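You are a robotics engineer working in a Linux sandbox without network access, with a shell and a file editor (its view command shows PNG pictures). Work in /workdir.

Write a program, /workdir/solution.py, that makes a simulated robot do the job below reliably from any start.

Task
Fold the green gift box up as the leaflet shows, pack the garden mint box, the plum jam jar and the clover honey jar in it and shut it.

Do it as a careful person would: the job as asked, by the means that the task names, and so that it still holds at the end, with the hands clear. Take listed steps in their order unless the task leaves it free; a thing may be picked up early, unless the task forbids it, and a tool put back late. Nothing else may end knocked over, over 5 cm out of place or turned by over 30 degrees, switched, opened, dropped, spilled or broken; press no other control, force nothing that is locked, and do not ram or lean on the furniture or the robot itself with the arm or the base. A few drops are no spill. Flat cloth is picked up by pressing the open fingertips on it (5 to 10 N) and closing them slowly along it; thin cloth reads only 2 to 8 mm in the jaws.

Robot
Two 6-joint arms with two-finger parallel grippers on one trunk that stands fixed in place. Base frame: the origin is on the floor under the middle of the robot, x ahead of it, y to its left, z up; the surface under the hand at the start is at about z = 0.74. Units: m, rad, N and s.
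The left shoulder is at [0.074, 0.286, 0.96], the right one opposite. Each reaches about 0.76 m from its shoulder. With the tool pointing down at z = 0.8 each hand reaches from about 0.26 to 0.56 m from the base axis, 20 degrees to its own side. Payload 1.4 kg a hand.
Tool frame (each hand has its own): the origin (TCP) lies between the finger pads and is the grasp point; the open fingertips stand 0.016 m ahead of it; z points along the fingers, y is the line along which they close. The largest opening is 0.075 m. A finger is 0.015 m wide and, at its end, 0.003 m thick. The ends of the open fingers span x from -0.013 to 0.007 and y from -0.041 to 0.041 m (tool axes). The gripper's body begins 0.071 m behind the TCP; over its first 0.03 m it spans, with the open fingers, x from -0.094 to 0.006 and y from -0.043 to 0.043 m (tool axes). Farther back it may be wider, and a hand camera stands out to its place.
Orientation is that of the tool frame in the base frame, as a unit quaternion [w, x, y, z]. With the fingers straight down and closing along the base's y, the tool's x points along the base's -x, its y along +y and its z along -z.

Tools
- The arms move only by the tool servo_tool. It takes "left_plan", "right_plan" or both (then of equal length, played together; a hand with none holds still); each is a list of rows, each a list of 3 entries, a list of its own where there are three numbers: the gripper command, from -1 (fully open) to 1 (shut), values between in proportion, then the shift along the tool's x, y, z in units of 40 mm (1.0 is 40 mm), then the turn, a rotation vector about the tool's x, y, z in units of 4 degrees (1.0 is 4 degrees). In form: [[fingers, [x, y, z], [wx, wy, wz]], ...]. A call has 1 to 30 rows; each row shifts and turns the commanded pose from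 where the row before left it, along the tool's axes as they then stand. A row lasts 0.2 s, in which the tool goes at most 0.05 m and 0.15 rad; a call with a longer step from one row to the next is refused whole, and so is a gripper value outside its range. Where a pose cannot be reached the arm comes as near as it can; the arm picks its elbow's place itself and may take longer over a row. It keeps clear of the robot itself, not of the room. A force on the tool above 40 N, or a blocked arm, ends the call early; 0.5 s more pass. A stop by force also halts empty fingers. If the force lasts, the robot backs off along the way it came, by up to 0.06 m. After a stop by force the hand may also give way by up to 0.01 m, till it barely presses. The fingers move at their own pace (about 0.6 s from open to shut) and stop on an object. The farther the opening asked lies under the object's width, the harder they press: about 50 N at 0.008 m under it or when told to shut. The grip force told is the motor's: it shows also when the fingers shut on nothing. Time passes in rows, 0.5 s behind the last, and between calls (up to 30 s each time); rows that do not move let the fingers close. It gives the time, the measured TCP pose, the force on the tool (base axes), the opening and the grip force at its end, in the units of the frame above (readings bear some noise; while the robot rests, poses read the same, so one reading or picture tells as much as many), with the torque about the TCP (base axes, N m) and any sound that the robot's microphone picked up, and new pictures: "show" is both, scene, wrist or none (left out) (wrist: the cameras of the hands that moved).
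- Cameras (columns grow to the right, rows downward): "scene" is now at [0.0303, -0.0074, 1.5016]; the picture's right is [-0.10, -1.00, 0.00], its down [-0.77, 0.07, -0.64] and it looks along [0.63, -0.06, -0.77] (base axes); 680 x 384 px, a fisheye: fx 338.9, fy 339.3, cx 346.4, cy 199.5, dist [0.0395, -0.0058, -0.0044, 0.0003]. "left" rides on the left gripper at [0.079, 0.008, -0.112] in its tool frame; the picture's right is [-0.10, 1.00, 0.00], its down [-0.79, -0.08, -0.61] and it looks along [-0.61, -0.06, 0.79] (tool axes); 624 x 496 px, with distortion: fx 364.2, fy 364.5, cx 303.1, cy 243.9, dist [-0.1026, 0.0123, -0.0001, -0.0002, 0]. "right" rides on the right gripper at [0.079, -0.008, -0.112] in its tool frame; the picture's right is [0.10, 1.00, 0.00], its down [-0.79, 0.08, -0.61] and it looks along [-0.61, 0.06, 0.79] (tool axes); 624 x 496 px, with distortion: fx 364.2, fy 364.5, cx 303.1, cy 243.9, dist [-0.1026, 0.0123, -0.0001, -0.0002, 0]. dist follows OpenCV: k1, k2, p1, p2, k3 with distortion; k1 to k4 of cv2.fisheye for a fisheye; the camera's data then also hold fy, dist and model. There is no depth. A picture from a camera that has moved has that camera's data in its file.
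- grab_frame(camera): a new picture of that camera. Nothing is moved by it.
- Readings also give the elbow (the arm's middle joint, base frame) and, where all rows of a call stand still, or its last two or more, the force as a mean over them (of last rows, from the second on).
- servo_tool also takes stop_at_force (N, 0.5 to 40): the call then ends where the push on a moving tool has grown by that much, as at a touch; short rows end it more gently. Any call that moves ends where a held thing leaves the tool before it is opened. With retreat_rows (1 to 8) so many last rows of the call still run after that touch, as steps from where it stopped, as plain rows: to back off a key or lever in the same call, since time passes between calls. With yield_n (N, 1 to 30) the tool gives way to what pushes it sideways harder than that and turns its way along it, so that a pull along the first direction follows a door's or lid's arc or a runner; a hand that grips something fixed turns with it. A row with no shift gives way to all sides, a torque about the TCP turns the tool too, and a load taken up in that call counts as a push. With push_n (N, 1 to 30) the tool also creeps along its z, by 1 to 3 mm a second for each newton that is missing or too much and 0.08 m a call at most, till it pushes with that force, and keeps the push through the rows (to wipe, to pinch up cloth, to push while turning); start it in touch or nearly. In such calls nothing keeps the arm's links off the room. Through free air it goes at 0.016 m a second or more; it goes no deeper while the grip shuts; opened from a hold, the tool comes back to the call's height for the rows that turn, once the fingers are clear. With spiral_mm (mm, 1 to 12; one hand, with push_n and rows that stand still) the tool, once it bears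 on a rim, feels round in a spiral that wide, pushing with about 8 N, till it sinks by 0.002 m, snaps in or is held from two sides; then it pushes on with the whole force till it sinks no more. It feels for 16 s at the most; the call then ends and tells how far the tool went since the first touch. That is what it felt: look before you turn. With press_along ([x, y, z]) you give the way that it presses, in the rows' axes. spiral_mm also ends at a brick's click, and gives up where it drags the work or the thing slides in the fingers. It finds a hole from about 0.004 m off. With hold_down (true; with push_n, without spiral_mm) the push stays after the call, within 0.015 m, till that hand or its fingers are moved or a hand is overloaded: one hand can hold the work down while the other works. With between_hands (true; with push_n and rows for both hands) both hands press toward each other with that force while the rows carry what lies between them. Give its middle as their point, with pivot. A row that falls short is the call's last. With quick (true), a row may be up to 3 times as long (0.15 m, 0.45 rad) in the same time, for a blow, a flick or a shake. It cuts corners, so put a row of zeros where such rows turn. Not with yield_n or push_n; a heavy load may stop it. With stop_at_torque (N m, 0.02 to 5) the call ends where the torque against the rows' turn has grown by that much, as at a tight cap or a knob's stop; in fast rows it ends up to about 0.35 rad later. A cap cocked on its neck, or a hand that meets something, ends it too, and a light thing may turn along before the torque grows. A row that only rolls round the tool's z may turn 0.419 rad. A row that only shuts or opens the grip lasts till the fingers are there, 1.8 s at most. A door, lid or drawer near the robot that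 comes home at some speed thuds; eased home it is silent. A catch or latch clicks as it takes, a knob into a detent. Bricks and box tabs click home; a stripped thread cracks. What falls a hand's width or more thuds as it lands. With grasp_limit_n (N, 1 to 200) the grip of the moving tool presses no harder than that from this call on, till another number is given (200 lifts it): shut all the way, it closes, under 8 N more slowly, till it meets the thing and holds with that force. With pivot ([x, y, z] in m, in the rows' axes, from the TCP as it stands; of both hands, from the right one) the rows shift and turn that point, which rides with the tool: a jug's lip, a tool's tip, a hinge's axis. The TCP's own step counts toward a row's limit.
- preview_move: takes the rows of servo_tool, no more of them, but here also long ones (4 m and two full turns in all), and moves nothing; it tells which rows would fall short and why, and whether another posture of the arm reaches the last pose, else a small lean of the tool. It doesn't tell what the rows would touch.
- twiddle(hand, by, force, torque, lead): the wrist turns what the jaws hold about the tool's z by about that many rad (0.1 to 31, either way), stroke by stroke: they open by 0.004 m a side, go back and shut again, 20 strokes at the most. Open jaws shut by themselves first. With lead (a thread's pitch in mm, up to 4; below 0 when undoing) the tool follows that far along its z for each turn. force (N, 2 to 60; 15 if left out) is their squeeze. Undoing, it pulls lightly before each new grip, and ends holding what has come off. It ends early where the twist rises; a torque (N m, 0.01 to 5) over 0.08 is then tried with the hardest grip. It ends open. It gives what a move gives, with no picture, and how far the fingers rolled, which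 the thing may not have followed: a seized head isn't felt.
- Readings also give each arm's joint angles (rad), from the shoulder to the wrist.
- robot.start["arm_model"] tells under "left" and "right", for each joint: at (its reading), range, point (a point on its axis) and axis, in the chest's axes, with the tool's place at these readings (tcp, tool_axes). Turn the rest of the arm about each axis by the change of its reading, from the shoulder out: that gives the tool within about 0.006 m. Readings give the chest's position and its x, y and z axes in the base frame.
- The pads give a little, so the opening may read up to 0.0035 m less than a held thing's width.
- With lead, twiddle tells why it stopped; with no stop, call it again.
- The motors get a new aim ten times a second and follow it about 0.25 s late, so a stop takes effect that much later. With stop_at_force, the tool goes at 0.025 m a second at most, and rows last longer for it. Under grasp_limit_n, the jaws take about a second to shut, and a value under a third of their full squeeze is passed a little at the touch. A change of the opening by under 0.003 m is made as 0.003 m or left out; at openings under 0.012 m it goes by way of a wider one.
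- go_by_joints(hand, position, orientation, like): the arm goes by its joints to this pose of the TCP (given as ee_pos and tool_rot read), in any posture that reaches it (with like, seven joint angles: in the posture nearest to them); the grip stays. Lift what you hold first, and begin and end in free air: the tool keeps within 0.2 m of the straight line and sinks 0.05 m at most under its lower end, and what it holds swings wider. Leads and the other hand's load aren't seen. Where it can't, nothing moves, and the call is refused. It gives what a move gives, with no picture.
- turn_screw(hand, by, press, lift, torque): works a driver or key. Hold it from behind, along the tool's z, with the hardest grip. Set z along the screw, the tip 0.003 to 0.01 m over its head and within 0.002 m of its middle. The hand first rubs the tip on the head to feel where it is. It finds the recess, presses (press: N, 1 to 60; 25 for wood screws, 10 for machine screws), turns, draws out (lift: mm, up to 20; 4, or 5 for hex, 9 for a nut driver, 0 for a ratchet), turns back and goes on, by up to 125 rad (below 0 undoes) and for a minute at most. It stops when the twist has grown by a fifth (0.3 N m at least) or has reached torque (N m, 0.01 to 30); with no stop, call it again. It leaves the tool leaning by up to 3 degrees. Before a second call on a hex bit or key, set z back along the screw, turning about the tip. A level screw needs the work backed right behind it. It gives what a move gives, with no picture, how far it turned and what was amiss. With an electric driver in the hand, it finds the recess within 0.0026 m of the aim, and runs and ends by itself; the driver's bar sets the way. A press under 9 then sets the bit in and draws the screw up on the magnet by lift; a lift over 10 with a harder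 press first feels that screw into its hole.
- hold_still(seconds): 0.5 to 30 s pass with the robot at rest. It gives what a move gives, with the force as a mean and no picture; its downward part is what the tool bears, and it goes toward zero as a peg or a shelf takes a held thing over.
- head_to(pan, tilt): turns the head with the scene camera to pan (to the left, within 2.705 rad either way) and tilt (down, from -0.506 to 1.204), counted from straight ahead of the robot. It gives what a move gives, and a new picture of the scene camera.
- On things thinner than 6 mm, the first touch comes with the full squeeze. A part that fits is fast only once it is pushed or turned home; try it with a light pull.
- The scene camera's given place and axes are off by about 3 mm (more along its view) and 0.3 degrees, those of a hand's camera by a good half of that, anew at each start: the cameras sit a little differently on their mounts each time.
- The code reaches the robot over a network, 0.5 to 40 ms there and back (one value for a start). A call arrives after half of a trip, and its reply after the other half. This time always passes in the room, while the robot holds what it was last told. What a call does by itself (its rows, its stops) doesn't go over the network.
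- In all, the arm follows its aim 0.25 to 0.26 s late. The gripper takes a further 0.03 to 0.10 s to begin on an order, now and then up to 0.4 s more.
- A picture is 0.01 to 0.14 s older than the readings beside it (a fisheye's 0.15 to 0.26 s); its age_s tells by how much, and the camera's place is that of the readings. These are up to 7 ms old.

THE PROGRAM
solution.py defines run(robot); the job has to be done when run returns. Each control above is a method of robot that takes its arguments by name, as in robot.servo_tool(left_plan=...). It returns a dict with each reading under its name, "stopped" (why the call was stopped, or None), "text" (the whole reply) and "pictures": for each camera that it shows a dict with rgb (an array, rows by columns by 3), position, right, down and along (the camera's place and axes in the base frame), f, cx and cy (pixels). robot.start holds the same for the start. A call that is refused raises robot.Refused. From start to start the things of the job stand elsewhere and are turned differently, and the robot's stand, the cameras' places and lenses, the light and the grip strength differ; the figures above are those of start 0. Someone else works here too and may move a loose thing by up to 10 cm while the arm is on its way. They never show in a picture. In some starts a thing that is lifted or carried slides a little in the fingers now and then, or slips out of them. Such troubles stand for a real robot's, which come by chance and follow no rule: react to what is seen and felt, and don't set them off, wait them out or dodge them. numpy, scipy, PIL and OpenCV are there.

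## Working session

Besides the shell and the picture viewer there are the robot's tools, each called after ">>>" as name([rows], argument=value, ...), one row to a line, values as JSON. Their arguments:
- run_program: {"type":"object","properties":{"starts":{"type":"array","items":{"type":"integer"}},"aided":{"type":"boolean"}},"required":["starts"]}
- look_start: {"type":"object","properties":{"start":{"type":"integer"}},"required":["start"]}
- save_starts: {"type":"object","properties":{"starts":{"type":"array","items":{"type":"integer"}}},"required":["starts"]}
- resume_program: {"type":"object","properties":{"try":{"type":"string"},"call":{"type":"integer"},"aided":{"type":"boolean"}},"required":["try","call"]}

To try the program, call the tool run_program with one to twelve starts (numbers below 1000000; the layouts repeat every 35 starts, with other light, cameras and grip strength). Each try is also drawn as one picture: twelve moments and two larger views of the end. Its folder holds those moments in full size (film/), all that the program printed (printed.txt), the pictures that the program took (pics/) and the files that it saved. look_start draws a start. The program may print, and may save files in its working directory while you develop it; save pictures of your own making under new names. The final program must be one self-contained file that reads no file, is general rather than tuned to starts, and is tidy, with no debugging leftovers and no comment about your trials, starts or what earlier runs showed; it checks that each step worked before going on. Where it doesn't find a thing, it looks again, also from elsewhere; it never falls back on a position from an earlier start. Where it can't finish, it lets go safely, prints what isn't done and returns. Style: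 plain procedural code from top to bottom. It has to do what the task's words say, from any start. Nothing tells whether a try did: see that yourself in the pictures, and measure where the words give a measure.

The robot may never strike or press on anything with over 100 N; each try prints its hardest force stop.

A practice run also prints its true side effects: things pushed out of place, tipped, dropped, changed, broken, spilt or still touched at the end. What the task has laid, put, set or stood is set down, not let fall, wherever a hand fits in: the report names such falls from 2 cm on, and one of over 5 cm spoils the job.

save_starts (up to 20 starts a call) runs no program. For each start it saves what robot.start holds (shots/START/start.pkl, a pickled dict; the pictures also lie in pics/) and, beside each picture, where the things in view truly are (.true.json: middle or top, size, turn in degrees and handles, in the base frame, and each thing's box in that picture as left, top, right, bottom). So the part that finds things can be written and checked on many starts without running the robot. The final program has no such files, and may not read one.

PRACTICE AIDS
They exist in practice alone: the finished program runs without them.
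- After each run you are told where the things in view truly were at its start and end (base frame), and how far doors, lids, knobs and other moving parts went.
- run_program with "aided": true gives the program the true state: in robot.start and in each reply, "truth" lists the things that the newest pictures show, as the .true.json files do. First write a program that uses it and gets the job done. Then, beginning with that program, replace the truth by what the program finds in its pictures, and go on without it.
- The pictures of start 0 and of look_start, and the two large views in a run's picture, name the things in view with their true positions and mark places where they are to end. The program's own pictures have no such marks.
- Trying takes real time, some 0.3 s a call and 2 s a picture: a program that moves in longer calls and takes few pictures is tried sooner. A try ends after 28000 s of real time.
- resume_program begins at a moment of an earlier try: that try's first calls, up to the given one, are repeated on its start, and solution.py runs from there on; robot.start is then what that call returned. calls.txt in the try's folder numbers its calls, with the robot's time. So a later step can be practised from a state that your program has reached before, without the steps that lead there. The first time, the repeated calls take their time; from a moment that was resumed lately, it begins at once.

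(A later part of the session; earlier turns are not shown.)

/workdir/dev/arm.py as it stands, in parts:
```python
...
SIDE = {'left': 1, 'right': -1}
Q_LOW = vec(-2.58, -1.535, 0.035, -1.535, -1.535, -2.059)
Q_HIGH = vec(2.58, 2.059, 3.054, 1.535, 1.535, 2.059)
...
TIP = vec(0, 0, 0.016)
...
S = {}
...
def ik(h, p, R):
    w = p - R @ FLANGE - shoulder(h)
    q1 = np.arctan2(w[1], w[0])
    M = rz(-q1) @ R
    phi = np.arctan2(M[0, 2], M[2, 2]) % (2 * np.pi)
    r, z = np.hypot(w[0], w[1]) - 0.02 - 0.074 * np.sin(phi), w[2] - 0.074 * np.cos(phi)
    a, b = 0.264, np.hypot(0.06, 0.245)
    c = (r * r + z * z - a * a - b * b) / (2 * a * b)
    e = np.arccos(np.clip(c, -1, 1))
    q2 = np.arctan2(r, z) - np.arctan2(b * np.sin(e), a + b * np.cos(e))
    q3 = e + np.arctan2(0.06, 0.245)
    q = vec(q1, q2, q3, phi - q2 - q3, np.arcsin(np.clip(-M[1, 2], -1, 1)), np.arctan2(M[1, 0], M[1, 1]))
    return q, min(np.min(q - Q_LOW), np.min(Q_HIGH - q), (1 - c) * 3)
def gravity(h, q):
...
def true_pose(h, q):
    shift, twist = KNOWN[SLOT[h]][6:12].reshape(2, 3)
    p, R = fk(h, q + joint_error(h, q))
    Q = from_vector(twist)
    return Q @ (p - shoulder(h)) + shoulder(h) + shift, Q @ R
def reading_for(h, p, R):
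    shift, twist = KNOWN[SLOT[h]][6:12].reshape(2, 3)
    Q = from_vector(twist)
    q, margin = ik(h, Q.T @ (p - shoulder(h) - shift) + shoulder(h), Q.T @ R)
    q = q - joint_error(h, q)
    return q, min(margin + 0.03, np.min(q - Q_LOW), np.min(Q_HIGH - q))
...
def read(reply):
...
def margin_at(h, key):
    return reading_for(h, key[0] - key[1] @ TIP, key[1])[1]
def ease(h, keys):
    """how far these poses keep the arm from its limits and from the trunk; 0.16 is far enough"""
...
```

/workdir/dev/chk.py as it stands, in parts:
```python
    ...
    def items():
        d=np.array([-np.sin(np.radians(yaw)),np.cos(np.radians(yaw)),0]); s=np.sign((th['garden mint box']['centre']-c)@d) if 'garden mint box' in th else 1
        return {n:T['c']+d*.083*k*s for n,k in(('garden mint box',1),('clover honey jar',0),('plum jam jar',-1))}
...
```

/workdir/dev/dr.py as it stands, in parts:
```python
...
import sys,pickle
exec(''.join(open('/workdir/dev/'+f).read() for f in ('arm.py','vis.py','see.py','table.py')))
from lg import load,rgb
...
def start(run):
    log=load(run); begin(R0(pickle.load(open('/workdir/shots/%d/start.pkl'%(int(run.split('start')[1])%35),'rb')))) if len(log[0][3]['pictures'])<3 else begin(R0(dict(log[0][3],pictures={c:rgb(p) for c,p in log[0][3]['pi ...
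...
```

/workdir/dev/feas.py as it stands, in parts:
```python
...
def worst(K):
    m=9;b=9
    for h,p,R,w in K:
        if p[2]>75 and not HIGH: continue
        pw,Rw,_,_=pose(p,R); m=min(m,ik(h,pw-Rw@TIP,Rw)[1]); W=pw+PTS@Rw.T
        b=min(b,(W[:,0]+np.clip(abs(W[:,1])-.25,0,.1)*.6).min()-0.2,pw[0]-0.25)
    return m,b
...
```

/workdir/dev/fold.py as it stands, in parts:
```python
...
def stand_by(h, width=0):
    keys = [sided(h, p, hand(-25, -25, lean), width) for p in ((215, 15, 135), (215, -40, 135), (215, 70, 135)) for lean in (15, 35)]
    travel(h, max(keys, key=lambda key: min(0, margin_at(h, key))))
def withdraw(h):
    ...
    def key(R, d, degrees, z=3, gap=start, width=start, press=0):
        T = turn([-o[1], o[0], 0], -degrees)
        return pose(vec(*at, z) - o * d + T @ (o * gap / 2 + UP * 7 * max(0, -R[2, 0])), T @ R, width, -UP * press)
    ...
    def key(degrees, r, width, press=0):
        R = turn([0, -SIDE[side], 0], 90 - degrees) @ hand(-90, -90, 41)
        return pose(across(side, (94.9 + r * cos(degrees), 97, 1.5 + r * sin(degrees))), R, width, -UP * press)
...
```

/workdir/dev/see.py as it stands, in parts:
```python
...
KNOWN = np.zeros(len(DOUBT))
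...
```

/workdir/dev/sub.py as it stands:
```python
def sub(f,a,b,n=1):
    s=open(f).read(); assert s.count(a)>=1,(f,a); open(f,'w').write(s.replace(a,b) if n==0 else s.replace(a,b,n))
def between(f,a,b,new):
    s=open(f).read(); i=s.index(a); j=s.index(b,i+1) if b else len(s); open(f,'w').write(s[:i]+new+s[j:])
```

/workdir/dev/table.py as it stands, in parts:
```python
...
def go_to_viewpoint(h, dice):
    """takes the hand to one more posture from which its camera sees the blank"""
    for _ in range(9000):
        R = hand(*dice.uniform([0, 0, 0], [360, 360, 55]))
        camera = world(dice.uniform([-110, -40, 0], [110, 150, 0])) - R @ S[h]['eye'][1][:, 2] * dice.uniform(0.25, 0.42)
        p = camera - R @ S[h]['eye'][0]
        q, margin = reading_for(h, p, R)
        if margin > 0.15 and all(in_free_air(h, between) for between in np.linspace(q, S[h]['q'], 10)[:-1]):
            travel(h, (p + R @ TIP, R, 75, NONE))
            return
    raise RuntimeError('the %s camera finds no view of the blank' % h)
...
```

```bash
cd /workdir/dev && cat > c4.py <<'E'
from dr import *
import glob,collections
M=collections.defaultdict(list)
for run in sorted(glob.glob('../runs/088*')+glob.glob('../runs/091*')):
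    log=start(run[8:]); worst={}
    for n,name,kw,d in log:
        if name!='servo_tool': continue
        KNOWN[:]=d['known']; read(d)
        for h in SIDE:
            if h+'_plan' not in kw: continue
            q,_=ik(h,*true_pose(h,S[h]['q'])); k=d['at'].split(':')[0]+' '+h[0]
            v=np.degrees(np.r_[q[2]-0.24,np.minimum(q-Q_LOW,Q_HIGH-q)[3:]]); worst[k]=np.minimum(worst.get(k,v),v)
    for k,v in worst.items(): M[k].append(v)
for k,v in M.items():
    v=np.array(v)
    if (v.min(0)<[32,10,10,10]).any(): print(k,len(v),'min',v.min(0).round().astype(int),'median',np.median(v,0).round().astype(int))
E
python3 c4.py
```

```text
go_to_viewpoint l 14 min [40  7 41  8] median [46 11 60 13]
go_to_viewpoint r 14 min [ 0 -2 34  8] median [18 10 52 13]
slide_tray r 13 min [20  4 80 13] median [49 20 86 87]
pinch l 14 min [ 0 -2 30 38] median [28 14 32 73]
stand_by r 13 min [ 0  0 75 59] median [32 16 76 63]
pinch r 13 min [ 0  4 30 65] median [37 17 32 77]
look_closely r 12 min [ 0  0 70 15] median [78 32 80 69]
bring r 11 min [24 12 45 13] median [34 32 52 59]
set_down r 11 min [28 14 51 70] median [37 39 51 71]
ease_off r 13 min [ 0  0 51 15] median [42 46 53 71]
release_item r 11 min [25  9 50 69] median [37 31 52 70]
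grip_tuck r 11 min [23 20 28 44] median [33 29 29 48]
fold_tuck r 11 min [60  7 36 27] median [69  9 38 27]
tip_lid r 11 min [112   8  53  35] median [115   9  59  35]
guide_tuck_in r 11 min [20 40 40 67] median [40 51 42 72]
guide_tuck_in l 11 min [38 12 59  8] median [44 17 59 12]
ease_off l 7 min [ 0 -2 40 41] median [84 30 75 84]
withdraw l 7 min [ 0 -5 37 39] median [73 17 75 84]
withdraw r 7 min [ 0  0 55 15] median [63 36 57 54]
```

```bash
cd /workdir/dev && python3 - <<'E'
from sub import *
sub('arm.py',"np.min(Q_HIGH - q), (1 - c) * 3)","np.min(Q_HIGH - q), (1 - c) * 2)")
sub('arm.py',"""    return reading_for(h, key[0] - key[1] @ TIP, key[1])[1]
""","""    p, R = key[0] - key[1] @ TIP, key[1]
    return min(reading_for(h, p, R)[1], ik(h, p, R)[1])
""")
sub('table.py',"""        q, margin = reading_for(h, p, R)
        if margin > 0.15 and all(""","""        q = reading_for(h, p, R)[0]
        if margin_at(h, (p + R @ TIP, R)) > 0.15 and q[2] > 0.85 and all(""")
sub('fold.py',"key=lambda key: min(0, margin_at(h, key))","key=lambda key: min(0.1, margin_at(h, key))")
E
cat > c5.py <<'E'
from dr import *
import glob
for run in sorted(glob.glob('../runs/088*')+glob.glob('../runs/091*')):
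    log=start(run[8:]); out={}
    for n,name,kw,d in log:
        if name!='servo_tool' or 'right_plan' not in kw or not d['at'].startswith(sys.argv[1]): continue
        KNOWN[:]=d['known']; read(d); e=int(np.degrees(ik('right',*true_pose('right',S['right']['q']))[0][2]-.24))
        if e<26: out.setdefault(d['at'],e)
    print(run[8:],out,(log[400][3]['known'][:3]*[1000,1000,57.3]).round() if len(log)>400 else '')
E
python3 c5.py pinch; python3 c5.py grip_tuck | grep -v '{}';  python3 c5.py guide | grep -v '{}'
```

```text
088_start15 {} [361. 147. -81.]
088_start17 {'pinch:27': 21} [415. 163. -80.]
088_start22 {} [374. 150. -94.]
088_start26 {} [386. 133. -94.]
088_start5 {} [358. 135. -83.]
088_start7 {} [351. 163. -91.]
091_start39 {} [372. 156. -86.]
091_start41 {'pinch:27': 15} [389. 172. -81.]
091_start44 {} [373. 151. -86.]
091_start46 {'pinch:27': 14} [410. 168. -83.]
091_start47 {} [ 385.  160. -101.]
091_start60 {'pinch:27': 25} [420. 145. -92.]
091_start67 {} [362. 159. -89.]
091_start69 {} 
091_start44 {'grip_tuck:6': 24, 'grip_tuck:8': 23, 'grip_tuck:9': 23, 'grip_tuck:10': 25} [373. 151. -86.]
091_start60 {'grip_tuck:8': 24, 'grip_tuck:9': 24, 'grip_tuck:10': 23} [420. 145. -92.]
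088_start26 {'guide_tuck_in:5': 24, 'guide_tuck_in:6': 23} [386. 133. -94.]
```

```bash
cd /workdir/dev && ./mk tidy
```

```text
(no output)
```

>>> run_program(starts=[46,69,60,64,68,62], aided=true)

```text
start 46: the program ran to its end; ended at 1382 s after 1145 calls; force stops 0; side effects: none; picture: runs/092_start46/film.png
truly, at the start (base frame, m): green gift box middle [0.469, 0.144, 0.741], turned -67.0 degrees; garden mint box middle [0.528, -0.181, 0.758], turned 72.0 degrees; green gift box inside top [0.472, 0.146, 0.743], turned -67.0 degrees; plum jam jar middle [0.686, -0.233, 0.764], turned 72.0 degrees; clover honey jar middle [0.607, -0.207, 0.764], turned 72.0 degrees; green gift box front wall middle [0.385, 0.11, 0.741], turned to 0.0 degrees (shut 90.0, open 0.0); green gift box left front ear middle [0.34, 0.222, 0.741], turned to -0.0 degrees (shut 90.0, open 0.0); green gift box right front ear middle [0.433, -0.002, 0.741], turned to -0.0 degrees (shut 90.0, open 0.0); green gift box left outer wall middle [0.419, 0.264, 0.741], turned to -0.0 degrees (shut 90.0, open 0.0); green gift box left wall top middle [0.405, 0.297, 0.741], turned to 0.0 degrees (shut 90.0, open 0.0); green gift box right outer wall middle [0.519, 0.024, 0.741], turned to -0.0 degrees (shut 90.0, open 0.0); green gift box left inner wall middle [0.392, 0.328, 0.741], turned to 0.0 degrees (shut 90.0, open 0.0); green gift box right wall top middle [0.532, -0.008, 0.741], turned to 0.0 degrees (shut 90.0, open 0.0); green gift box back wall middle [0.552, 0.179, 0.741], turned to -0.0 degrees (shut 90.0, open 0.0); green gift box left back ear middle [0.504, 0.291, 0.741], turned to 0.0 degrees (shut 90.0, open 0.0); green gift box right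 inner wall middle [0.545, -0.039, 0.741], turned to 0.0 degrees (shut 90.0, open 0.0)
truly, at the end (base frame, m): green gift box middle [0.412, 0.163, 0.741], turned -87.0 degrees; garden mint box middle [0.421, 0.122, 0.756], turned 3.0 degrees; clover honey jar middle [0.398, 0.202, 0.762], turned 68.0 degrees; green gift box left wall top middle [0.407, 0.258, 0.805], turned to 87.7 degrees (shut 90.0, open 0.0); green gift box left outer wall middle [0.407, 0.261, 0.773], turned to 89.6 degrees (shut 90.0, open 0.0); green gift box left lid wing middle [0.408, 0.25, 0.779], turned to 89.1 degrees (shut 90.0, open 0.0); green gift box left inner wall middle [0.407, 0.254, 0.774], turned to 91.6 degrees (shut 90.0, open 0.0); green gift box lid middle [0.413, 0.163, 0.802], turned to 91.4 degrees (shut 90.0, open 0.0); green gift box front wall middle [0.353, 0.159, 0.773], turned to 89.4 degrees (shut 90.0, open 0.0); green gift box tuck flap middle [0.356, 0.159, 0.772], turned to 88.2 degrees (shut 90.0, open 0.0); preserves tray middle [0.607, -0.22, 0.745], turned 71.0 degrees; green gift box right wall top middle [0.417, 0.067, 0.805], turned to 86.1 degrees (shut 90.0, open 0.0)
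truly, parts that move: green gift box front wall turns from 90 (shut) to 0 (open) degrees: 0 at the start, 0 to 152.3 on the way, 89.4 at the end; green gift box left front ear turns from 90 (shut) to 0 (open) degrees: -0 at the start, -49.1 to 154.3 on the way, 89.5 at the end; green gift box right front ear turns from 90 (shut) to 0 (open) degrees: -0 at the start, -49.1 to 156.4 on the way, 89.5 at the end; green gift box left outer wall turns from 90 (shut) to 0 (open) degrees: -0 at the start, -0 to 90.5 on the way, 89.6 at the end; green gift box left wall top turns from 90 (shut) to 0 (open) degrees: 0 at the start, -1.4 to 89.9 on the way, 87.7 at the end; green gift box right outer wall turns from 90 (shut) to 0 (open) degrees: -0 at the start, -0 to 90.4 on the way, 89.6 at the end; green gift box left inner wall turns from 90 (shut) to 0 (open) degrees: 0 at the start, 0 to 139.6 on the way, 91.6 at the end; green gift box right wall top turns from 90 (shut) to 0 (open) degrees: 0 at the start, -0.7 to 89.9 on the way, 86.1 at the end

start 69: the program ran to its end; ended at 1341 s after 1124 calls; force stops 0; side effects: none; picture: runs/092_start69/film.png
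truly, at the start (base frame, m): green gift box middle [0.336, 0.217, 0.741], turned -63.0 degrees; garden mint box middle [0.375, -0.201, 0.758], turned 110.0 degrees; green gift box inside top [0.34, 0.219, 0.743], turned -63.0 degrees; plum jam jar middle [0.531, -0.144, 0.764], turned 110.0 degrees; clover honey jar middle [0.453, -0.172, 0.764], turned 110.0 degrees; green gift box front wall middle [0.256, 0.176, 0.741], turned to 0.0 degrees (shut 90.0, open 0.0); green gift box right front ear middle [0.312, 0.069, 0.741], turned to -0.0 degrees (shut 90.0, open 0.0); green gift box right outer wall middle [0.395, 0.101, 0.741], turned to -0.0 degrees (shut 90.0, open 0.0); green gift box right wall top middle [0.411, 0.07, 0.741], turned to 0.0 degrees (shut 90.0, open 0.0); green gift box right inner wall middle [0.426, 0.039, 0.741], turned to 0.0 degrees (shut 90.0, open 0.0); green gift box back wall middle [0.417, 0.258, 0.741], turned to -0.0 degrees (shut 90.0, open 0.0); green gift box right back ear middle [0.471, 0.149, 0.741], turned to 0.0 degrees (shut 90.0, open 0.0); green gift box left front ear middle [0.202, 0.285, 0.741], turned to -0.0 degrees (shut 90.0, open 0.0); green gift box left outer wall middle [0.278, 0.333, 0.741], turned to -0.0 degrees (shut 90.0, open 0.0); green gift box left wall top middle [0.262, 0.364, 0.741], turned to 0.0 degrees (shut 90.0, open 0.0); green gift box left back ear middle [0.361, 0.365, 0.741], turned to 0.0 degrees (shut 90.0, open 0.0)
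truly, at the end (base frame, m): green gift box middle [0.413, 0.164, 0.741], turned -89.0 degrees; garden mint box middle [0.421, 0.124, 0.756], turned -177.0 degrees; clover honey jar middle [0.4, 0.204, 0.762], turned 97.0 degrees; green gift box left wall top middle [0.411, 0.259, 0.805], turned to 86.5 degrees (shut 90.0, open 0.0); green gift box left outer wall middle [0.411, 0.262, 0.773], turned to 89.6 degrees (shut 90.0, open 0.0); green gift box left lid wing middle [0.412, 0.249, 0.779], turned to 94.8 degrees (shut 90.0, open 0.0); green gift box lid middle [0.414, 0.164, 0.802], turned to 91.1 degrees (shut 90.0, open 0.0); green gift box front wall middle [0.354, 0.162, 0.773], turned to 89.2 degrees (shut 90.0, open 0.0); green gift box tuck flap middle [0.357, 0.163, 0.772], turned to 88.5 degrees (shut 90.0, open 0.0); preserves tray middle [0.45, -0.176, 0.745], turned 108.0 degrees; green gift box right wall top middle [0.416, 0.069, 0.805], turned to 88.3 degrees (shut 90.0, open 0.0); green gift box right inner wall middle [0.416, 0.073, 0.774], turned to 91.0 degrees (shut 90.0, open 0.0)
truly, parts that move: green gift box front wall turns from 90 (shut) to 0 (open) degrees: 0 at the start, 0 to 148.2 on the way, 89.2 at the end; green gift box right front ear turns from 90 (shut) to 0 (open) degrees: -0 at the start, -33.1 to 154.2 on the way, 89.5 at the end; green gift box right outer wall turns from 90 (shut) to 0 (open) degrees: -0 at the start, -0 to 90.4 on the way, 89.6 at the end; green gift box right wall top turns from 90 (shut) to 0 (open) degrees: 0 at the start, 0 to 90.9 on the way, 88.3 at the end; green gift box right inner wall turns from 90 (shut) to 0 (open) degrees: 0 at the start, 0 to 128 on the way, 91 at the end; green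 gift box back wall turns from 90 (shut) to 0 (open) degrees: -0 at the start, -0.2 to 91.2 on the way, 91.2 at the end; green gift box right back ear turns from 90 (shut) to 0 (open) degrees: 0 at the start, 0 to 149.4 on the way, 89.5 at the end; green gift box left front ear turns from 90 (shut) to 0 (open) degrees: -0 at the start, -33.1 to 154.6 on the way, 89.5 at the end

start 60: the program ran to its end; ended at 1300 s after 1059 calls; force stops 0; side effects: none; picture: runs/092_start60/film.png
truly, at the start (base frame, m): green gift box middle [0.469, 0.09, 0.741], turned -106.0 degrees; garden mint box middle [0.591, -0.337, 0.758], turned -124.0 degrees; green gift box inside top [0.472, 0.088, 0.743], turned -106.0 degrees; plum jam jar middle [0.453, -0.245, 0.764], turned -124.0 degrees; clover honey jar middle [0.522, -0.291, 0.764], turned -124.0 degrees; green gift box right front ear middle [0.349, -0.002, 0.741], turned to -0.0 degrees (shut 90.0, open 0.0); green gift box front wall middle [0.382, 0.115, 0.741], turned to 0.0 degrees (shut 90.0, open 0.0); green gift box right outer wall middle [0.432, -0.035, 0.741], turned to -0.0 degrees (shut 90.0, open 0.0); green gift box right wall top middle [0.422, -0.069, 0.741], turned to 0.0 degrees (shut 90.0, open 0.0); green gift box right inner wall middle [0.413, -0.102, 0.741], turned to 0.0 degrees (shut 90.0, open 0.0); green gift box left front ear middle [0.417, 0.231, 0.741], turned to -0.0 degrees (shut 90.0, open 0.0); green gift box right back ear middle [0.52, -0.052, 0.741], turned to 0.0 degrees (shut 90.0, open 0.0); green gift box left outer wall middle [0.505, 0.214, 0.741], turned to -0.0 degrees (shut 90.0, open 0.0); green gift box back wall middle [0.556, 0.064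, 0.741], turned to -0.0 degrees (shut 90.0, open 0.0); green gift box left wall top middle [0.515, 0.248, 0.741], turned to 0.0 degrees (shut 90.0, open 0.0); green gift box left inner wall middle [0.524, 0.281, 0.741], turned to 0.0 degrees (shut 90.0, open 0.0)
truly, at the end (base frame, m): green gift box middle [0.413, 0.167, 0.741], turned -88.0 degrees; garden mint box middle [0.42, 0.124, 0.756], turned -177.0 degrees; clover honey jar middle [0.398, 0.204, 0.762], turned -117.0 degrees; green gift box left wall top middle [0.409, 0.262, 0.805], turned to 87.4 degrees (shut 90.0, open 0.0); green gift box left outer wall middle [0.409, 0.265, 0.773], turned to 89.6 degrees (shut 90.0, open 0.0); green gift box left lid wing middle [0.41, 0.254, 0.779], turned to 89.1 degrees (shut 90.0, open 0.0); preserves tray middle [0.522, -0.307, 0.745], turned -125.0 degrees; green gift box lid middle [0.413, 0.167, 0.802], turned to 91.1 degrees (shut 90.0, open 0.0); green gift box front wall middle [0.353, 0.165, 0.773], turned to 89.2 degrees (shut 90.0, open 0.0); green gift box tuck flap middle [0.356, 0.165, 0.772], turned to 88.5 degrees (shut 90.0, open 0.0); green gift box right wall top middle [0.416, 0.072, 0.805], turned to 86.4 degrees (shut 90.0, open 0.0)
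truly, parts that move: green gift box right front ear turns from 90 (shut) to 0 (open) degrees: -0 at the start, -32.1 to 154.2 on the way, 89.5 at the end; green gift box front wall turns from 90 (shut) to 0 (open) degrees: 0 at the start, 0 to 148.1 on the way, 89.2 at the end; green gift box right outer wall turns from 90 (shut) to 0 (open) degrees: -0 at the start, -0.1 to 90.4 on the way, 89.6 at the end; green gift box right wall top turns from 90 (shut) to 0 (open) degrees: 0 at the start, -0.7 to 89 on the way, 86.4 at the end; green gift box right inner wall turns from 90 (shut) to 0 (open) degrees: 0 at the start, 0 to 140.7 on the way, 92.9 at the end; green gift box left front ear turns from 90 (shut) to 0 (open) degrees: -0 at the start, -32.1 to 154.6 on the way, 89.5 at the end; green gift box right back ear turns from 90 (shut) to 0 (open) degrees: 0 at the start, 0 to 149.3 on the way, 89.5 at the end; green gift box left outer wall turns from 90 (shut) to 0 (open) degrees: -0 at the start, -0 to 90.5 on the way, 89.6 at the end

start 64: the program ran to its end; ended at 760 s after 569 calls; force stops 0; side effects: none; picture: runs/092_start64/film.png
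truly, at the start (base frame, m): green gift box middle [0.492, 0.094, 0.741], turned -66.0 degrees; garden mint box middle [0.549, -0.234, 0.758], turned -75.0 degrees; green gift box inside top [0.496, 0.096, 0.743], turned -66.0 degrees; plum jam jar middle [0.388, -0.277, 0.764], turned -75.0 degrees; clover honey jar middle [0.469, -0.255, 0.764], turned -75.0 degrees; preserves tray middle [0.47, -0.255, 0.745], turned -75.0 degrees; green gift box front wall middle [0.409, 0.058, 0.741], turned to 0.0 degrees (shut 90.0, open 0.0); green gift box left front ear middle [0.362, 0.17, 0.741], turned to -0.0 degrees (shut 90.0, open 0.0); green gift box right front ear middle [0.459, -0.052, 0.741], turned to -0.0 degrees (shut 90.0, open 0.0); green gift box right inner wall middle [0.572, -0.088, 0.741], turned to 0.0 degrees (shut 90.0, open 0.0); green gift box right wall top middle [0.558, -0.057, 0.741], turned to 0.0 degrees (shut 90.0, open 0.0); green gift box left outer wall middle [0.44, 0.213, 0.741], turned to -0.0 degrees (shut 90.0, open 0.0); green gift box right outer wall middle [0.544, -0.025, 0.741], turned to -0.0 degrees (shut 90.0, open 0.0); green gift box left wall top middle [0.426, 0.245, 0.741], turned to 0.0 degrees (shut 90.0, open 0.0); green gift box left inner wall middle [0.413, 0.277, 0.741], turned to 0.0 degrees (shut 90.0, open 0.0); green gift box back wall middle [0.575, 0.131, 0.741], turned to -0.0 degrees (shut 90.0, open 0.0)
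truly, at the end (base frame, m): green gift box middle [0.295, 0.121, 0.741], turned -44.0 degrees; garden mint box middle [0.55, -0.254, 0.758], turned -75.0 degrees; green gift box inside top [0.297, 0.124, 0.743], turned -44.0 degrees; plum jam jar middle [0.39, -0.296, 0.764], turned -75.0 degrees; clover honey jar middle [0.47, -0.275, 0.764], turned -75.0 degrees; green gift box left lid wing middle [0.31, 0.298, 0.833], turned to 9.1 degrees (shut 90.0, open 0.0); green gift box left back ear middle [0.266, 0.232, 0.781], turned to 86.3 degrees (shut 90.0, open 0.0); green gift box right inner wall middle [0.385, 0.035, 0.81], turned to 71.4 degrees (shut 90.0, open 0.0); green gift box right wall top middle [0.401, 0.02, 0.786], turned to 26.5 degrees (shut 90.0, open 0.0); green gift box tuck flap middle [0.431, 0.265, 0.893], turned to -0.7 degrees (shut 90.0, open 0.0); green gift box lid middle [0.392, 0.223, 0.83], turned to 0.8 degrees (shut 90.0, open 0.0); green gift box right lid wing middle [0.472, 0.148, 0.83], turned to -1.1 degrees (shut 90.0, open 0.0); green gift box left inner wall middle [0.152, 0.256, 0.754], turned to 25.7 degrees (shut 90.0, open 0.0); green gift box right back ear middle [0.406, 0.099, 0.781], turned to 87.0 degrees (shut 90.0, open 0.0); green gift box right outer wall middle [0.383, 0.037, 0.762], turned to 41.0 degrees (shut 90.0, open 0.0); green gift box left wall top middle [0.175, 0.235, 0.741], turned to -0.2 degrees (shut 90.0, open 0.0)
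truly, parts that move: green gift box front wall turns from 90 (shut) to 0 (open) degrees: 0 at the start, 0 to 152.8 on the way, 86.7 at the end; green gift box left front ear turns from 90 (shut) to 0 (open) degrees: -0 at the start, -50.7 to 155.4 on the way, 87.7 at the end; green gift box right front ear turns from 90 (shut) to 0 (open) degrees: -0 at the start, -50.7 to 155.4 on the way, 82.1 at the end; green gift box right inner wall turns from 90 (shut) to 0 (open) degrees: 0 at the start, 0 to 139.9 on the way, 71.4 at the end; green gift box right wall top turns from 90 (shut) to 0 (open) degrees: 0 at the start, -1.4 to 31.2 on the way, 26.5 at the end; green gift box left outer wall turns from 90 (shut) to 0 (open) degrees: -0 at the start, -0.2 to 0.7 on the way, -0.2 at the end; green gift box right outer wall turns from 90 (shut) to 0 (open) degrees: -0 at the start, -0 to 90.4 on the way, 41 at the end; green gift box left wall top turns from 90 (shut) to 0 (open) degrees: 0 at the start, -0.5 to 0.2 on the way, -0.2 at the end
RuntimeError: the box is not seen as expected

start 68: the program ran to its end; ended at 1276 s after 1061 calls; force stops 1, the hardest at 40 N; side effects: none; picture: runs/092_start68/film.png
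truly, at the start (base frame, m): green gift box middle [0.472, 0.288, 0.741], turned -99.0 degrees; garden mint box middle [0.355, -0.197, 0.758], turned 94.0 degrees; green gift box inside top [0.476, 0.287, 0.743], turned -99.0 degrees; plum jam jar middle [0.521, -0.187, 0.764], turned 94.0 degrees; clover honey jar middle [0.438, -0.192, 0.764], turned 94.0 degrees; green gift box right front ear middle [0.365, 0.183, 0.741], turned to -0.0 degrees (shut 90.0, open 0.0); green gift box front wall middle [0.383, 0.303, 0.741], turned to 0.0 degrees (shut 90.0, open 0.0); green gift box right outer wall middle [0.452, 0.16, 0.741], turned to -0.0 degrees (shut 90.0, open 0.0); green gift box right wall top middle [0.446, 0.125, 0.741], turned to 0.0 degrees (shut 90.0, open 0.0); green gift box right inner wall middle [0.441, 0.092, 0.741], turned to 0.0 degrees (shut 90.0, open 0.0); green gift box right back ear middle [0.541, 0.154, 0.741], turned to 0.0 degrees (shut 90.0, open 0.0); green gift box back wall middle [0.562, 0.274, 0.741], turned to -0.0 degrees (shut 90.0, open 0.0); green gift box left front ear middle [0.404, 0.422, 0.741], turned to -0.0 degrees (shut 90.0, open 0.0); green gift box left outer wall middle [0.493, 0.416, 0.741], turned to -0.0 degrees (shut 90.0, open 0.0); green gift box right lid wing middle [0.633, 0.15, 0.741], turned to 0.0 degrees (shut 90.0, open 0.0); green gift box left wall top middle [0.499, 0.451, 0.741], turned to 0.0 degrees (shut 90.0, open 0.0)
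truly, at the end (base frame, m): green gift box middle [0.412, 0.174, 0.741], turned -85.0 degrees; garden mint box middle [0.421, 0.132, 0.756], turned 5.0 degrees; clover honey jar middle [0.396, 0.211, 0.762], turned 83.0 degrees; green gift box left wall top middle [0.403, 0.268, 0.805], turned to 88.8 degrees (shut 90.0, open 0.0); green gift box left outer wall middle [0.403, 0.272, 0.773], turned to 89.6 degrees (shut 90.0, open 0.0); green gift box left lid wing middle [0.405, 0.258, 0.779], turned to 96.5 degrees (shut 90.0, open 0.0); green gift box lid middle [0.412, 0.174, 0.802], turned to 91.4 degrees (shut 90.0, open 0.0); green gift box front wall middle [0.353, 0.168, 0.773], turned to 89.4 degrees (shut 90.0, open 0.0); preserves tray middle [0.436, -0.192, 0.745], turned 93.0 degrees; green gift box right wall top middle [0.42, 0.079, 0.805], turned to 85.0 degrees (shut 90.0, open 0.0); green gift box right inner wall middle [0.42, 0.082, 0.774], turned to 94.3 degrees (shut 90.0, open 0.0); green gift box right front ear middle [0.388, 0.076, 0.772], turned to 89.5 degrees (shut 90.0, open 0.0); green gift box right outer wall middle [0.421, 0.075, 0.773], turned to 89.6 degrees (shut 90.0, open 0.0)
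truly, parts that move: green gift box right front ear turns from 90 (shut) to 0 (open) degrees: -0 at the start, -47.6 to 158 on the way, 89.5 at the end; green gift box front wall turns from 90 (shut) to 0 (open) degrees: 0 at the start, 0 to 152 on the way, 89.4 at the end; green gift box right outer wall turns from 90 (shut) to 0 (open) degrees: -0 at the start, -0.1 to 90.4 on the way, 89.6 at the end; green gift box right wall top turns from 90 (shut) to 0 (open) degrees: 0 at the start, -0.7 to 88.1 on the way, 85 at the end; green gift box right inner wall turns from 90 (shut) to 0 (open) degrees: 0 at the start, 0 to 140.1 on the way, 94.3 at the end; green gift box right back ear turns from 90 (shut) to 0 (open) degrees: 0 at the start, 0 to 147.9 on the way, 89.5 at the end; green gift box back wall turns from 90 (shut) to 0 (open) degrees: -0 at the start, -0.5 to 91.2 on the way, 90.9 at the end; green gift box left front ear turns from 90 (shut) to 0 (open) degrees: -0 at the start, -47.6 to 155.2 on the way, 89.5 at the end

start 62: the program ran to its end; ended at 1367 s after 1229 calls; force stops 0; side effects: none; picture: runs/092_start62/film.png
truly, at the start (base frame, m): green gift box middle [0.443, 0.182, 0.741], turned -52.0 degrees; garden mint box middle [0.504, -0.175, 0.758], turned -123.0 degrees; green gift box inside top [0.446, 0.184, 0.743], turned -52.0 degrees; plum jam jar middle [0.365, -0.084, 0.764], turned -123.0 degrees; clover honey jar middle [0.435, -0.13, 0.764], turned -123.0 degrees; preserves tray middle [0.436, -0.131, 0.745], turned -123.0 degrees; green gift box front wall middle [0.372, 0.126, 0.741], turned to 0.0 degrees (shut 90.0, open 0.0); green gift box left front ear middle [0.298, 0.222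, 0.741], turned to -0.0 degrees (shut 90.0, open 0.0); green gift box right front ear middle [0.448, 0.031, 0.741], turned to -0.0 degrees (shut 90.0, open 0.0); green gift box left outer wall middle [0.363, 0.284, 0.741], turned to -0.0 degrees (shut 90.0, open 0.0); green gift box left wall top middle [0.341, 0.311, 0.741], turned to 0.0 degrees (shut 90.0, open 0.0); green gift box right outer wall middle [0.523, 0.08, 0.741], turned to -0.0 degrees (shut 90.0, open 0.0); green gift box left inner wall middle [0.32, 0.338, 0.741], turned to 0.0 degrees (shut 90.0, open 0.0); green gift box back wall middle [0.514, 0.238, 0.741], turned to -0.0 degrees (shut 90.0, open 0.0); green gift box right wall top middle [0.545, 0.052, 0.741], turned to 0.0 degrees (shut 90.0, open 0.0); green gift box left back ear middle [0.438, 0.332, 0.741], turned to 0.0 degrees (shut 90.0, open 0.0)
truly, at the end (base frame, m): green gift box middle [0.419, 0.178, 0.741], turned -86.0 degrees; garden mint box middle [0.429, 0.138, 0.756], turned -174.0 degrees; clover honey jar middle [0.408, 0.216, 0.762], turned -125.0 degrees; green gift box left wall top middle [0.412, 0.273, 0.805], turned to 88.2 degrees (shut 90.0, open 0.0); green gift box left outer wall middle [0.411, 0.276, 0.773], turned to 89.6 degrees (shut 90.0, open 0.0); green gift box left lid wing middle [0.413, 0.265, 0.779], turned to 89.1 degrees (shut 90.0, open 0.0); green gift box lid middle [0.419, 0.178, 0.802], turned to 91.3 degrees (shut 90.0, open 0.0); green gift box front wall middle [0.36, 0.174, 0.773], turned to 89.4 degrees (shut 90.0, open 0.0); green gift box tuck flap middle [0.363, 0.174, 0.772], turned to 88.2 degrees (shut 90.0, open 0.0); preserves tray middle [0.438, -0.139, 0.745], turned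 -123.0 degrees; green gift box right wall top middle [0.426, 0.083, 0.805], turned to 85.2 degrees (shut 90.0, open 0.0); green gift box right inner wall middle [0.426, 0.087, 0.774], turned to 94.1 degrees (shut 90.0, open 0.0); green gift box right outer wall middle [0.427, 0.08, 0.773], turned to 89.6 degrees (shut 90.0, open 0.0)
truly, parts that move: green gift box front wall turns from 90 (shut) to 0 (open) degrees: 0 at the start, 0 to 147.2 on the way, 89.4 at the end; green gift box left front ear turns from 90 (shut) to 0 (open) degrees: -0 at the start, -28 to 154.2 on the way, 89.5 at the end; green gift box right front ear turns from 90 (shut) to 0 (open) degrees: -0 at the start, -28 to 155.8 on the way, 89.5 at the end; green gift box left outer wall turns from 90 (shut) to 0 (open) degrees: -0 at the start, -0 to 90.5 on the way, 89.6 at the end; green gift box left wall top turns from 90 (shut) to 0 (open) degrees: 0 at the start, -1.2 to 90.8 on the way, 88.2 at the end; green gift box right outer wall turns from 90 (shut) to 0 (open) degrees: -0 at the start, -0 to 90.4 on the way, 89.6 at the end; green gift box left inner wall turns from 90 (shut) to 0 (open) degrees: 0 at the start, 0 to 139 on the way, 91.1 at the end; green gift box back wall turns from 90 (shut) to 0 (open) degrees: -0 at the start, -1.4 to 91.2 on the way, 91 at the end
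```

```bash
cd /workdir/dev; ./sm 092; grep -B2 -A14 'Traceback' ../runs/092_start64/out.txt | grep -E 'line [0-9]+, in' | sed -E 's/.*in //' | tr '\n' ' '; echo; W=175 ./lk 092_start64 500 570
```

```text
== 092_start46
1 ! #294 pinch:29 STOP stopped in row 2 (left hand): the held thing left the tool; the commanded pose is now the measured one
1 ! #355 pinch:28 STOP stopped in row 7 (left hand): the held thing left the tool; the commanded pose is now the measured one
plum 0 clove 0 clove 0 
== 092_start60
plum 0 clove 0 clove 0 
== 092_start62
1 ! #427 pinch:29 STOP stopped in row 2 (right hand): the held thing left the tool; the commanded pose is now the measured one
1 ! #658 roll_side:16 STOP stopped in row 9 (right hand): the held thing left the tool; the commanded pose is now the measured one
plum 0 clove 0 clove 0 
== 092_start64
1 ! #265 pinch:29 STOP stopped in row 2 (left hand): the held thing left the tool; the commanded pose is now the measured one
1 ! #533 clamp:1 right hand out of reach, approached as far as the arm can: row 1 (row 1: the arm can't take that pose from this posture; short by 0.0 m
1 Trying again, as a move was cut short
1 Trying again, as the right outer wall does not come up
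1 ! #553 withdraw:4 right hand out of reach, approached as far as the arm can: row 1 (row 1: the arm can't take that pose from this posture; short by 0.
1 Trying again, as a move was cut short
1  raise RuntimeError(trouble)
1 RuntimeError: the right outer wall does not come up
1  raise RuntimeError(trouble)
1 RuntimeError: a move was cut short
1  raise RuntimeError('the box is not seen as expected')
1 RuntimeError: the box is not seen as expected

== 092_start68
1 ! #234 pinch:27 STOP stopped in row 22 (left hand): the force on the tool passed its limit at 40 N (the readings are from after the
1 Trying again, as a move was cut short
plum 0 clove 0 clove 0 
== 092_start69
plum 0 clove 0 clove 0 
persist fold_side roll_side check persist fold_back_and_right persist withdraw wrapped run fold_right_side persist wrapped look 
L #501 raise_outer:8 397 169 -67 err 9 6 1 274/0,63/1 | F=86 lfe=88 rfe=89 ri=21 li=26 B=66 lbe=86 lw=4 rbe=87 lid=10
 T #509 raise_outer:15 ([0.388, 0.163, 0.742], -68.0, 0) F=86 lfe=88 rfe=89 ri=42 rt=7 ro=8 li=26 B=66 lbe=86 lw=4 rbe=87 lid=10
 T #513 raise_outer:20 ([0.388, 0.163, 0.742], -67.0, 0) F=86 lfe=88 rfe=89 ri=18 ro=87 li=26 B=65 lbe=86 lw=4 rbe=88 lid=11
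L #518 raise_outer:24 395 169 -67 err 8 7 -0 253/0,57/1 ro 46(45) ri 28(28) | F=86 lfe=88 rfe=89 ri=28 ro=45 li=26 B=65 lbe=86 lw=4 rbe=88 lid=11
L #524 roll_side:11 396 170 -67 err 9 8 0 215/0 ro 92(45) ri 85(78) | F=86 lfe=88 rfe=90 ri=78 ro=45 li=26 B=65 lbe=86 lw=4 rbe=92 lid=11
L #529 roll_side:15 395 170 -65 err 8 8 1 189/2 B 87(89) lid 16(13) | F=86 lfe=88 rfe=90 ri=82 ro=45 li=26 B=89 lbe=86 lw=3 rbe=90 lid=13
L #531 latch_side:4 397 169 -65 err 9 7 1 163/4 | F=86 lfe=88 rfe=90 ri=140 ro=45 li=26 B=89 lbe=86 lw=3 rbe=90 lid=13
! #533 clamp:1 right hand out of reach, approached as far as the arm can: row 1 (row 1: the arm can't take that pose from this posture; short by 0.0 m and 0.07 rad)
Trying again, as a move was cut short
L #543 persist:18 395 166 -67 err 7 8 0 230/4,39/1 ro 61(45) ri 108(78) | F=86 lfe=88 rfe=90 ri=78 rt=27 ro=45 li=26 B=90 lbe=86 lw=2 rbe=90 lid=13
L #550 roll_side:11 400 165 -64 err 9 7 1 173/10 ro 46(40) ri 90(85) | F=87 lfe=88 rfe=82 ri=85 rt=31 ro=40 li=26 B=90 lbe=86 rbe=90 lid=14
Trying again, as the right outer wall does not come up
! #553 withdraw:4 right hand out of reach, approached as far as the arm can: row 1 (row 1: the arm can't take that pose from this posture; short by 0.0 m and 0.052 rad)
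Trying again, as a move was cut short
L #569 persist:18 400 165 -64 err 105 44 -20 None B 88(90) lw -1(9) ro 46(41) ri 90(71) | F=87 lfe=88 rfe=82 ri=71 rt=26 ro=41 li=26 B=90 lbe=86 lw=9 rbe=87
```

```bash
cd /workdir/dev && W=140 ./lk 092_start64 502 533 '^ *m '; echo; n=$(grep -E '^L.*raise_outer:24' ../runs/092_start46/out.txt | head -1 | grep -oE '#[0-9]+' | tr -d '#'); W=140 ./lk 092_start46 $n $((n+13)) '^ *m |^L'; SZ=520 python3 dr.py 092_start64 517 518 524 529 531 542
```

```text
 m #502 raise_outer:9 r [222.9 7.7 19.8] err [-3 -4 -3] F [-0 -0 2] w 40.0 0.1
 m #504 raise_outer:10 settled r [225.9 12.8 23.7] err [0 1 1] F [0 -1 -2] w 40.0 0.1
 m #505 raise_outer:12 r [168.9 9 51.1] err [-4 -3 -1] F [2 -1 -1] w 40.1 0.0
 m #506 raise_outer:13 r [179.4 7.6 42.6] err [-5 -4 -3] F [1 0 2] w 13.8 0.2
 m #508 raise_outer:14 settled r [183.2 10.1 44.8] err [-1 -2 -1] F [-0 1 -2] w 13.8 0.7
 m #510 raise_outer:16 r [185.5 10.2 45.1] err [-5 -2 3] F [0 0 0] w 2.1 52.1
 m #511 raise_outer:18 r [90.2 7.3 104.6] err [-13 -5 -8] F [5 -2 -1] w 2.1 52.5
 m #514 raise_outer:21 r [153.7 8.6 88.5] err [-4 -3 -5] F [-1 3 -1] w 2.1 51.4
 m #515 raise_outer:22 r [156.8 12 98.3] err [-2 0 2] F [-0 1 -1] w 30.1 0.1
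 m #516 raise_outer:23 r [238.9 7.2 138.3] err [1 3 0] F [-0 4 0] w 30.1 0.0
 m #520 roll_side:7 r [196.2 25.7 79.2] err [-4 1 1] F [0 1 -1] w 60.1 0.0
 m #522 roll_side:8 settled r [200.3 24.9 78.9] err [0 -0 1] F [-0 -3 0] w 60.1 0.0
 m #523 roll_side:10 r [74.7 18.7 60.1] err [-5 -6 -10] F [2 -4 2] w 60.2 0.2
 m #525 hold_lid:2 l [-72.5 38.4 129.7] err [-2 4 3] F [-3 2 5] w 2.5 29.9
 m #528 hold_lid:3 settled l [-70.6 39.4 130.3] err [-0 5 4] F [-5 -2 10] w 2.5 30.8
 m #530 roll_side:16 r [85.1 19.2 27.3] err [4 -5 -9] F [3 -4 3] w 29.4 4.2
 m #532 clamp:1 r [98.1 20.8 30] err [3 -4 -9] F [-2 3 -4] w 8.2 49.6

L #581 raise_outer:24 388 165 -67 err 3 3 0 250/0,48/2 ro 47(46) ri 28(28) | F=87 lfe=89 rfe=89 ro=46 li=26 B=64 lbe=87 ri=28 lw=4 rbe=88 li
 m #583 roll_side:7 r [197.2 24.3 81.2] err [-2 -1 3] F [0 2 -1] w 60.2 0.1
 m #585 roll_side:8 settled r [199.6 24.7 77.7] err [0 -0 -1] F [-0 -2 1] w 60.2 0.0
 m #586 roll_side:10 r [74.5 15 62.8] err [-5 -10 -7] F [0 -2 2] w 60.2 0.6
L #587 roll_side:11 389 166 -66 err 4 4 1 223/0 ro 93(46) ri 85(76) | F=87 lfe=89 rfe=90 ro=46 li=26 rt=14 B=64 lbe=87 ri=76 lw=3 rbe=92 lid
 m #588 hold_lid:2 l [-75.9 40.9 127.1] err [-2 6 0] F [-1 3 5] w 2.5 29.7
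 m #591 hold_lid:3 settled l [-75.4 37.4 127] err [-1 3 0] F [-3 5 4] w 2.5 30.1
L #592 roll_side:15 388 166 -64 err 4 4 1 192/3 B 87(90) lid 17(12) | F=87 lfe=89 rfe=90 ro=46 li=26 rt=12 B=90 lbe=87 ri=80 rbe=90 lid=12 r
 m #593 roll_side:16 r [83.9 18.2 28.7] err [3 -6 -8] F [3 -4 3] w 29.3 4.3
L #594 latch_side:4 388 165 -64 err 4 3 1 159/4 | F=87 lfe=89 rfe=90 ro=46 li=26 rt=11 B=90 lbe=87 ri=140 rbe=90 lid=12 rw=-4
```

View /workdir/dev/t.jpg

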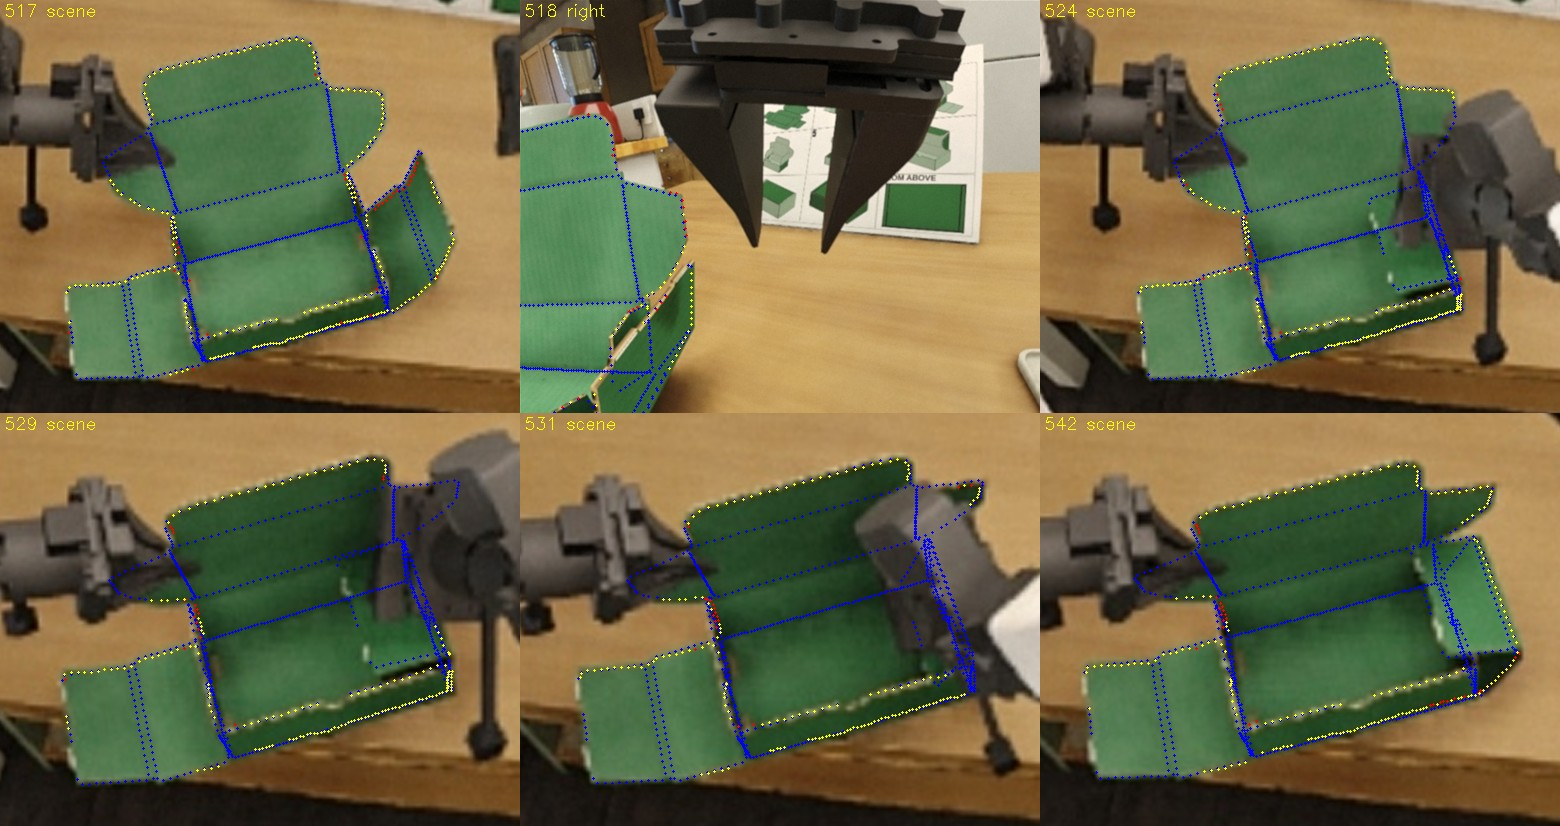

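```bash
cd /workdir/dev && python3 - <<'E'
from dr import *
log=start('092_start64')
for n in (530,532,533,534,535,551,552,553):
    d=log[n][3]
    if 'right_joint angles' not in d: continue
    KNOWN[:]=d['known']; read(d); kw=log[n][2]
    print(n,log[n][1],d['at'],np.degrees(S['right']['q']).round(1),np.round(np.array(kw['right_plan'][0][1])*40,1),np.round(np.array(kw['right_plan'][0][2])*4,1),len(kw['right_plan']),S['right']['force'])
for n in (533,553): print([l for l in log[n][3]['text'].split('\n') if 'reach' in l or 'allow' in l])
print(np.degrees(Q_LOW).round(),np.degrees(Q_HIGH).round())
for r in ('092_start46','092_start60','092_start62','092_start69'):
    log=start(r); e=[e for e in log if e[3]['at'].startswith('clamp')][1]; read(e[3]); print(r,np.degrees(S['right']['q']).round(1))
E
grep -E '^cal r' ../runs/092_start64/out.txt | tail -1
```

```text
530 servo_tool roll_side:16 [50.2 47.9 96.1 -7.1 19.6 16.4] [ 3.1 -0.2  3.6] [ 1.8  0.1 -3. ] 9 [-1.8 -4.7  2.7]
532 servo_tool clamp:1 [48.3 46.7 97.7 -7.6 18.3 16.2] [-25.8 -10.  -15.4] [-0.9 -2.7  2. ] 8 [ 1.82  3.1  -3.7 ]
533 servo_tool clamp:1 [48.5 46.8 97.6 -7.4 18.3 16.2] [0. 0. 0.] [0. 0. 0.] 2 [-0.83  0.34  0.44]
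cal r [-6.  1. -1.] [ 0.2  0.3 -0.6 -3.2 -1.   0.7] scene [ 0.3 -2.4 -3. ] [-0.07  0.14 -0.21]Traceback (most recent call last):
  File "<stdin>", line 7, in <module>
KeyError: 'right_plan'
```

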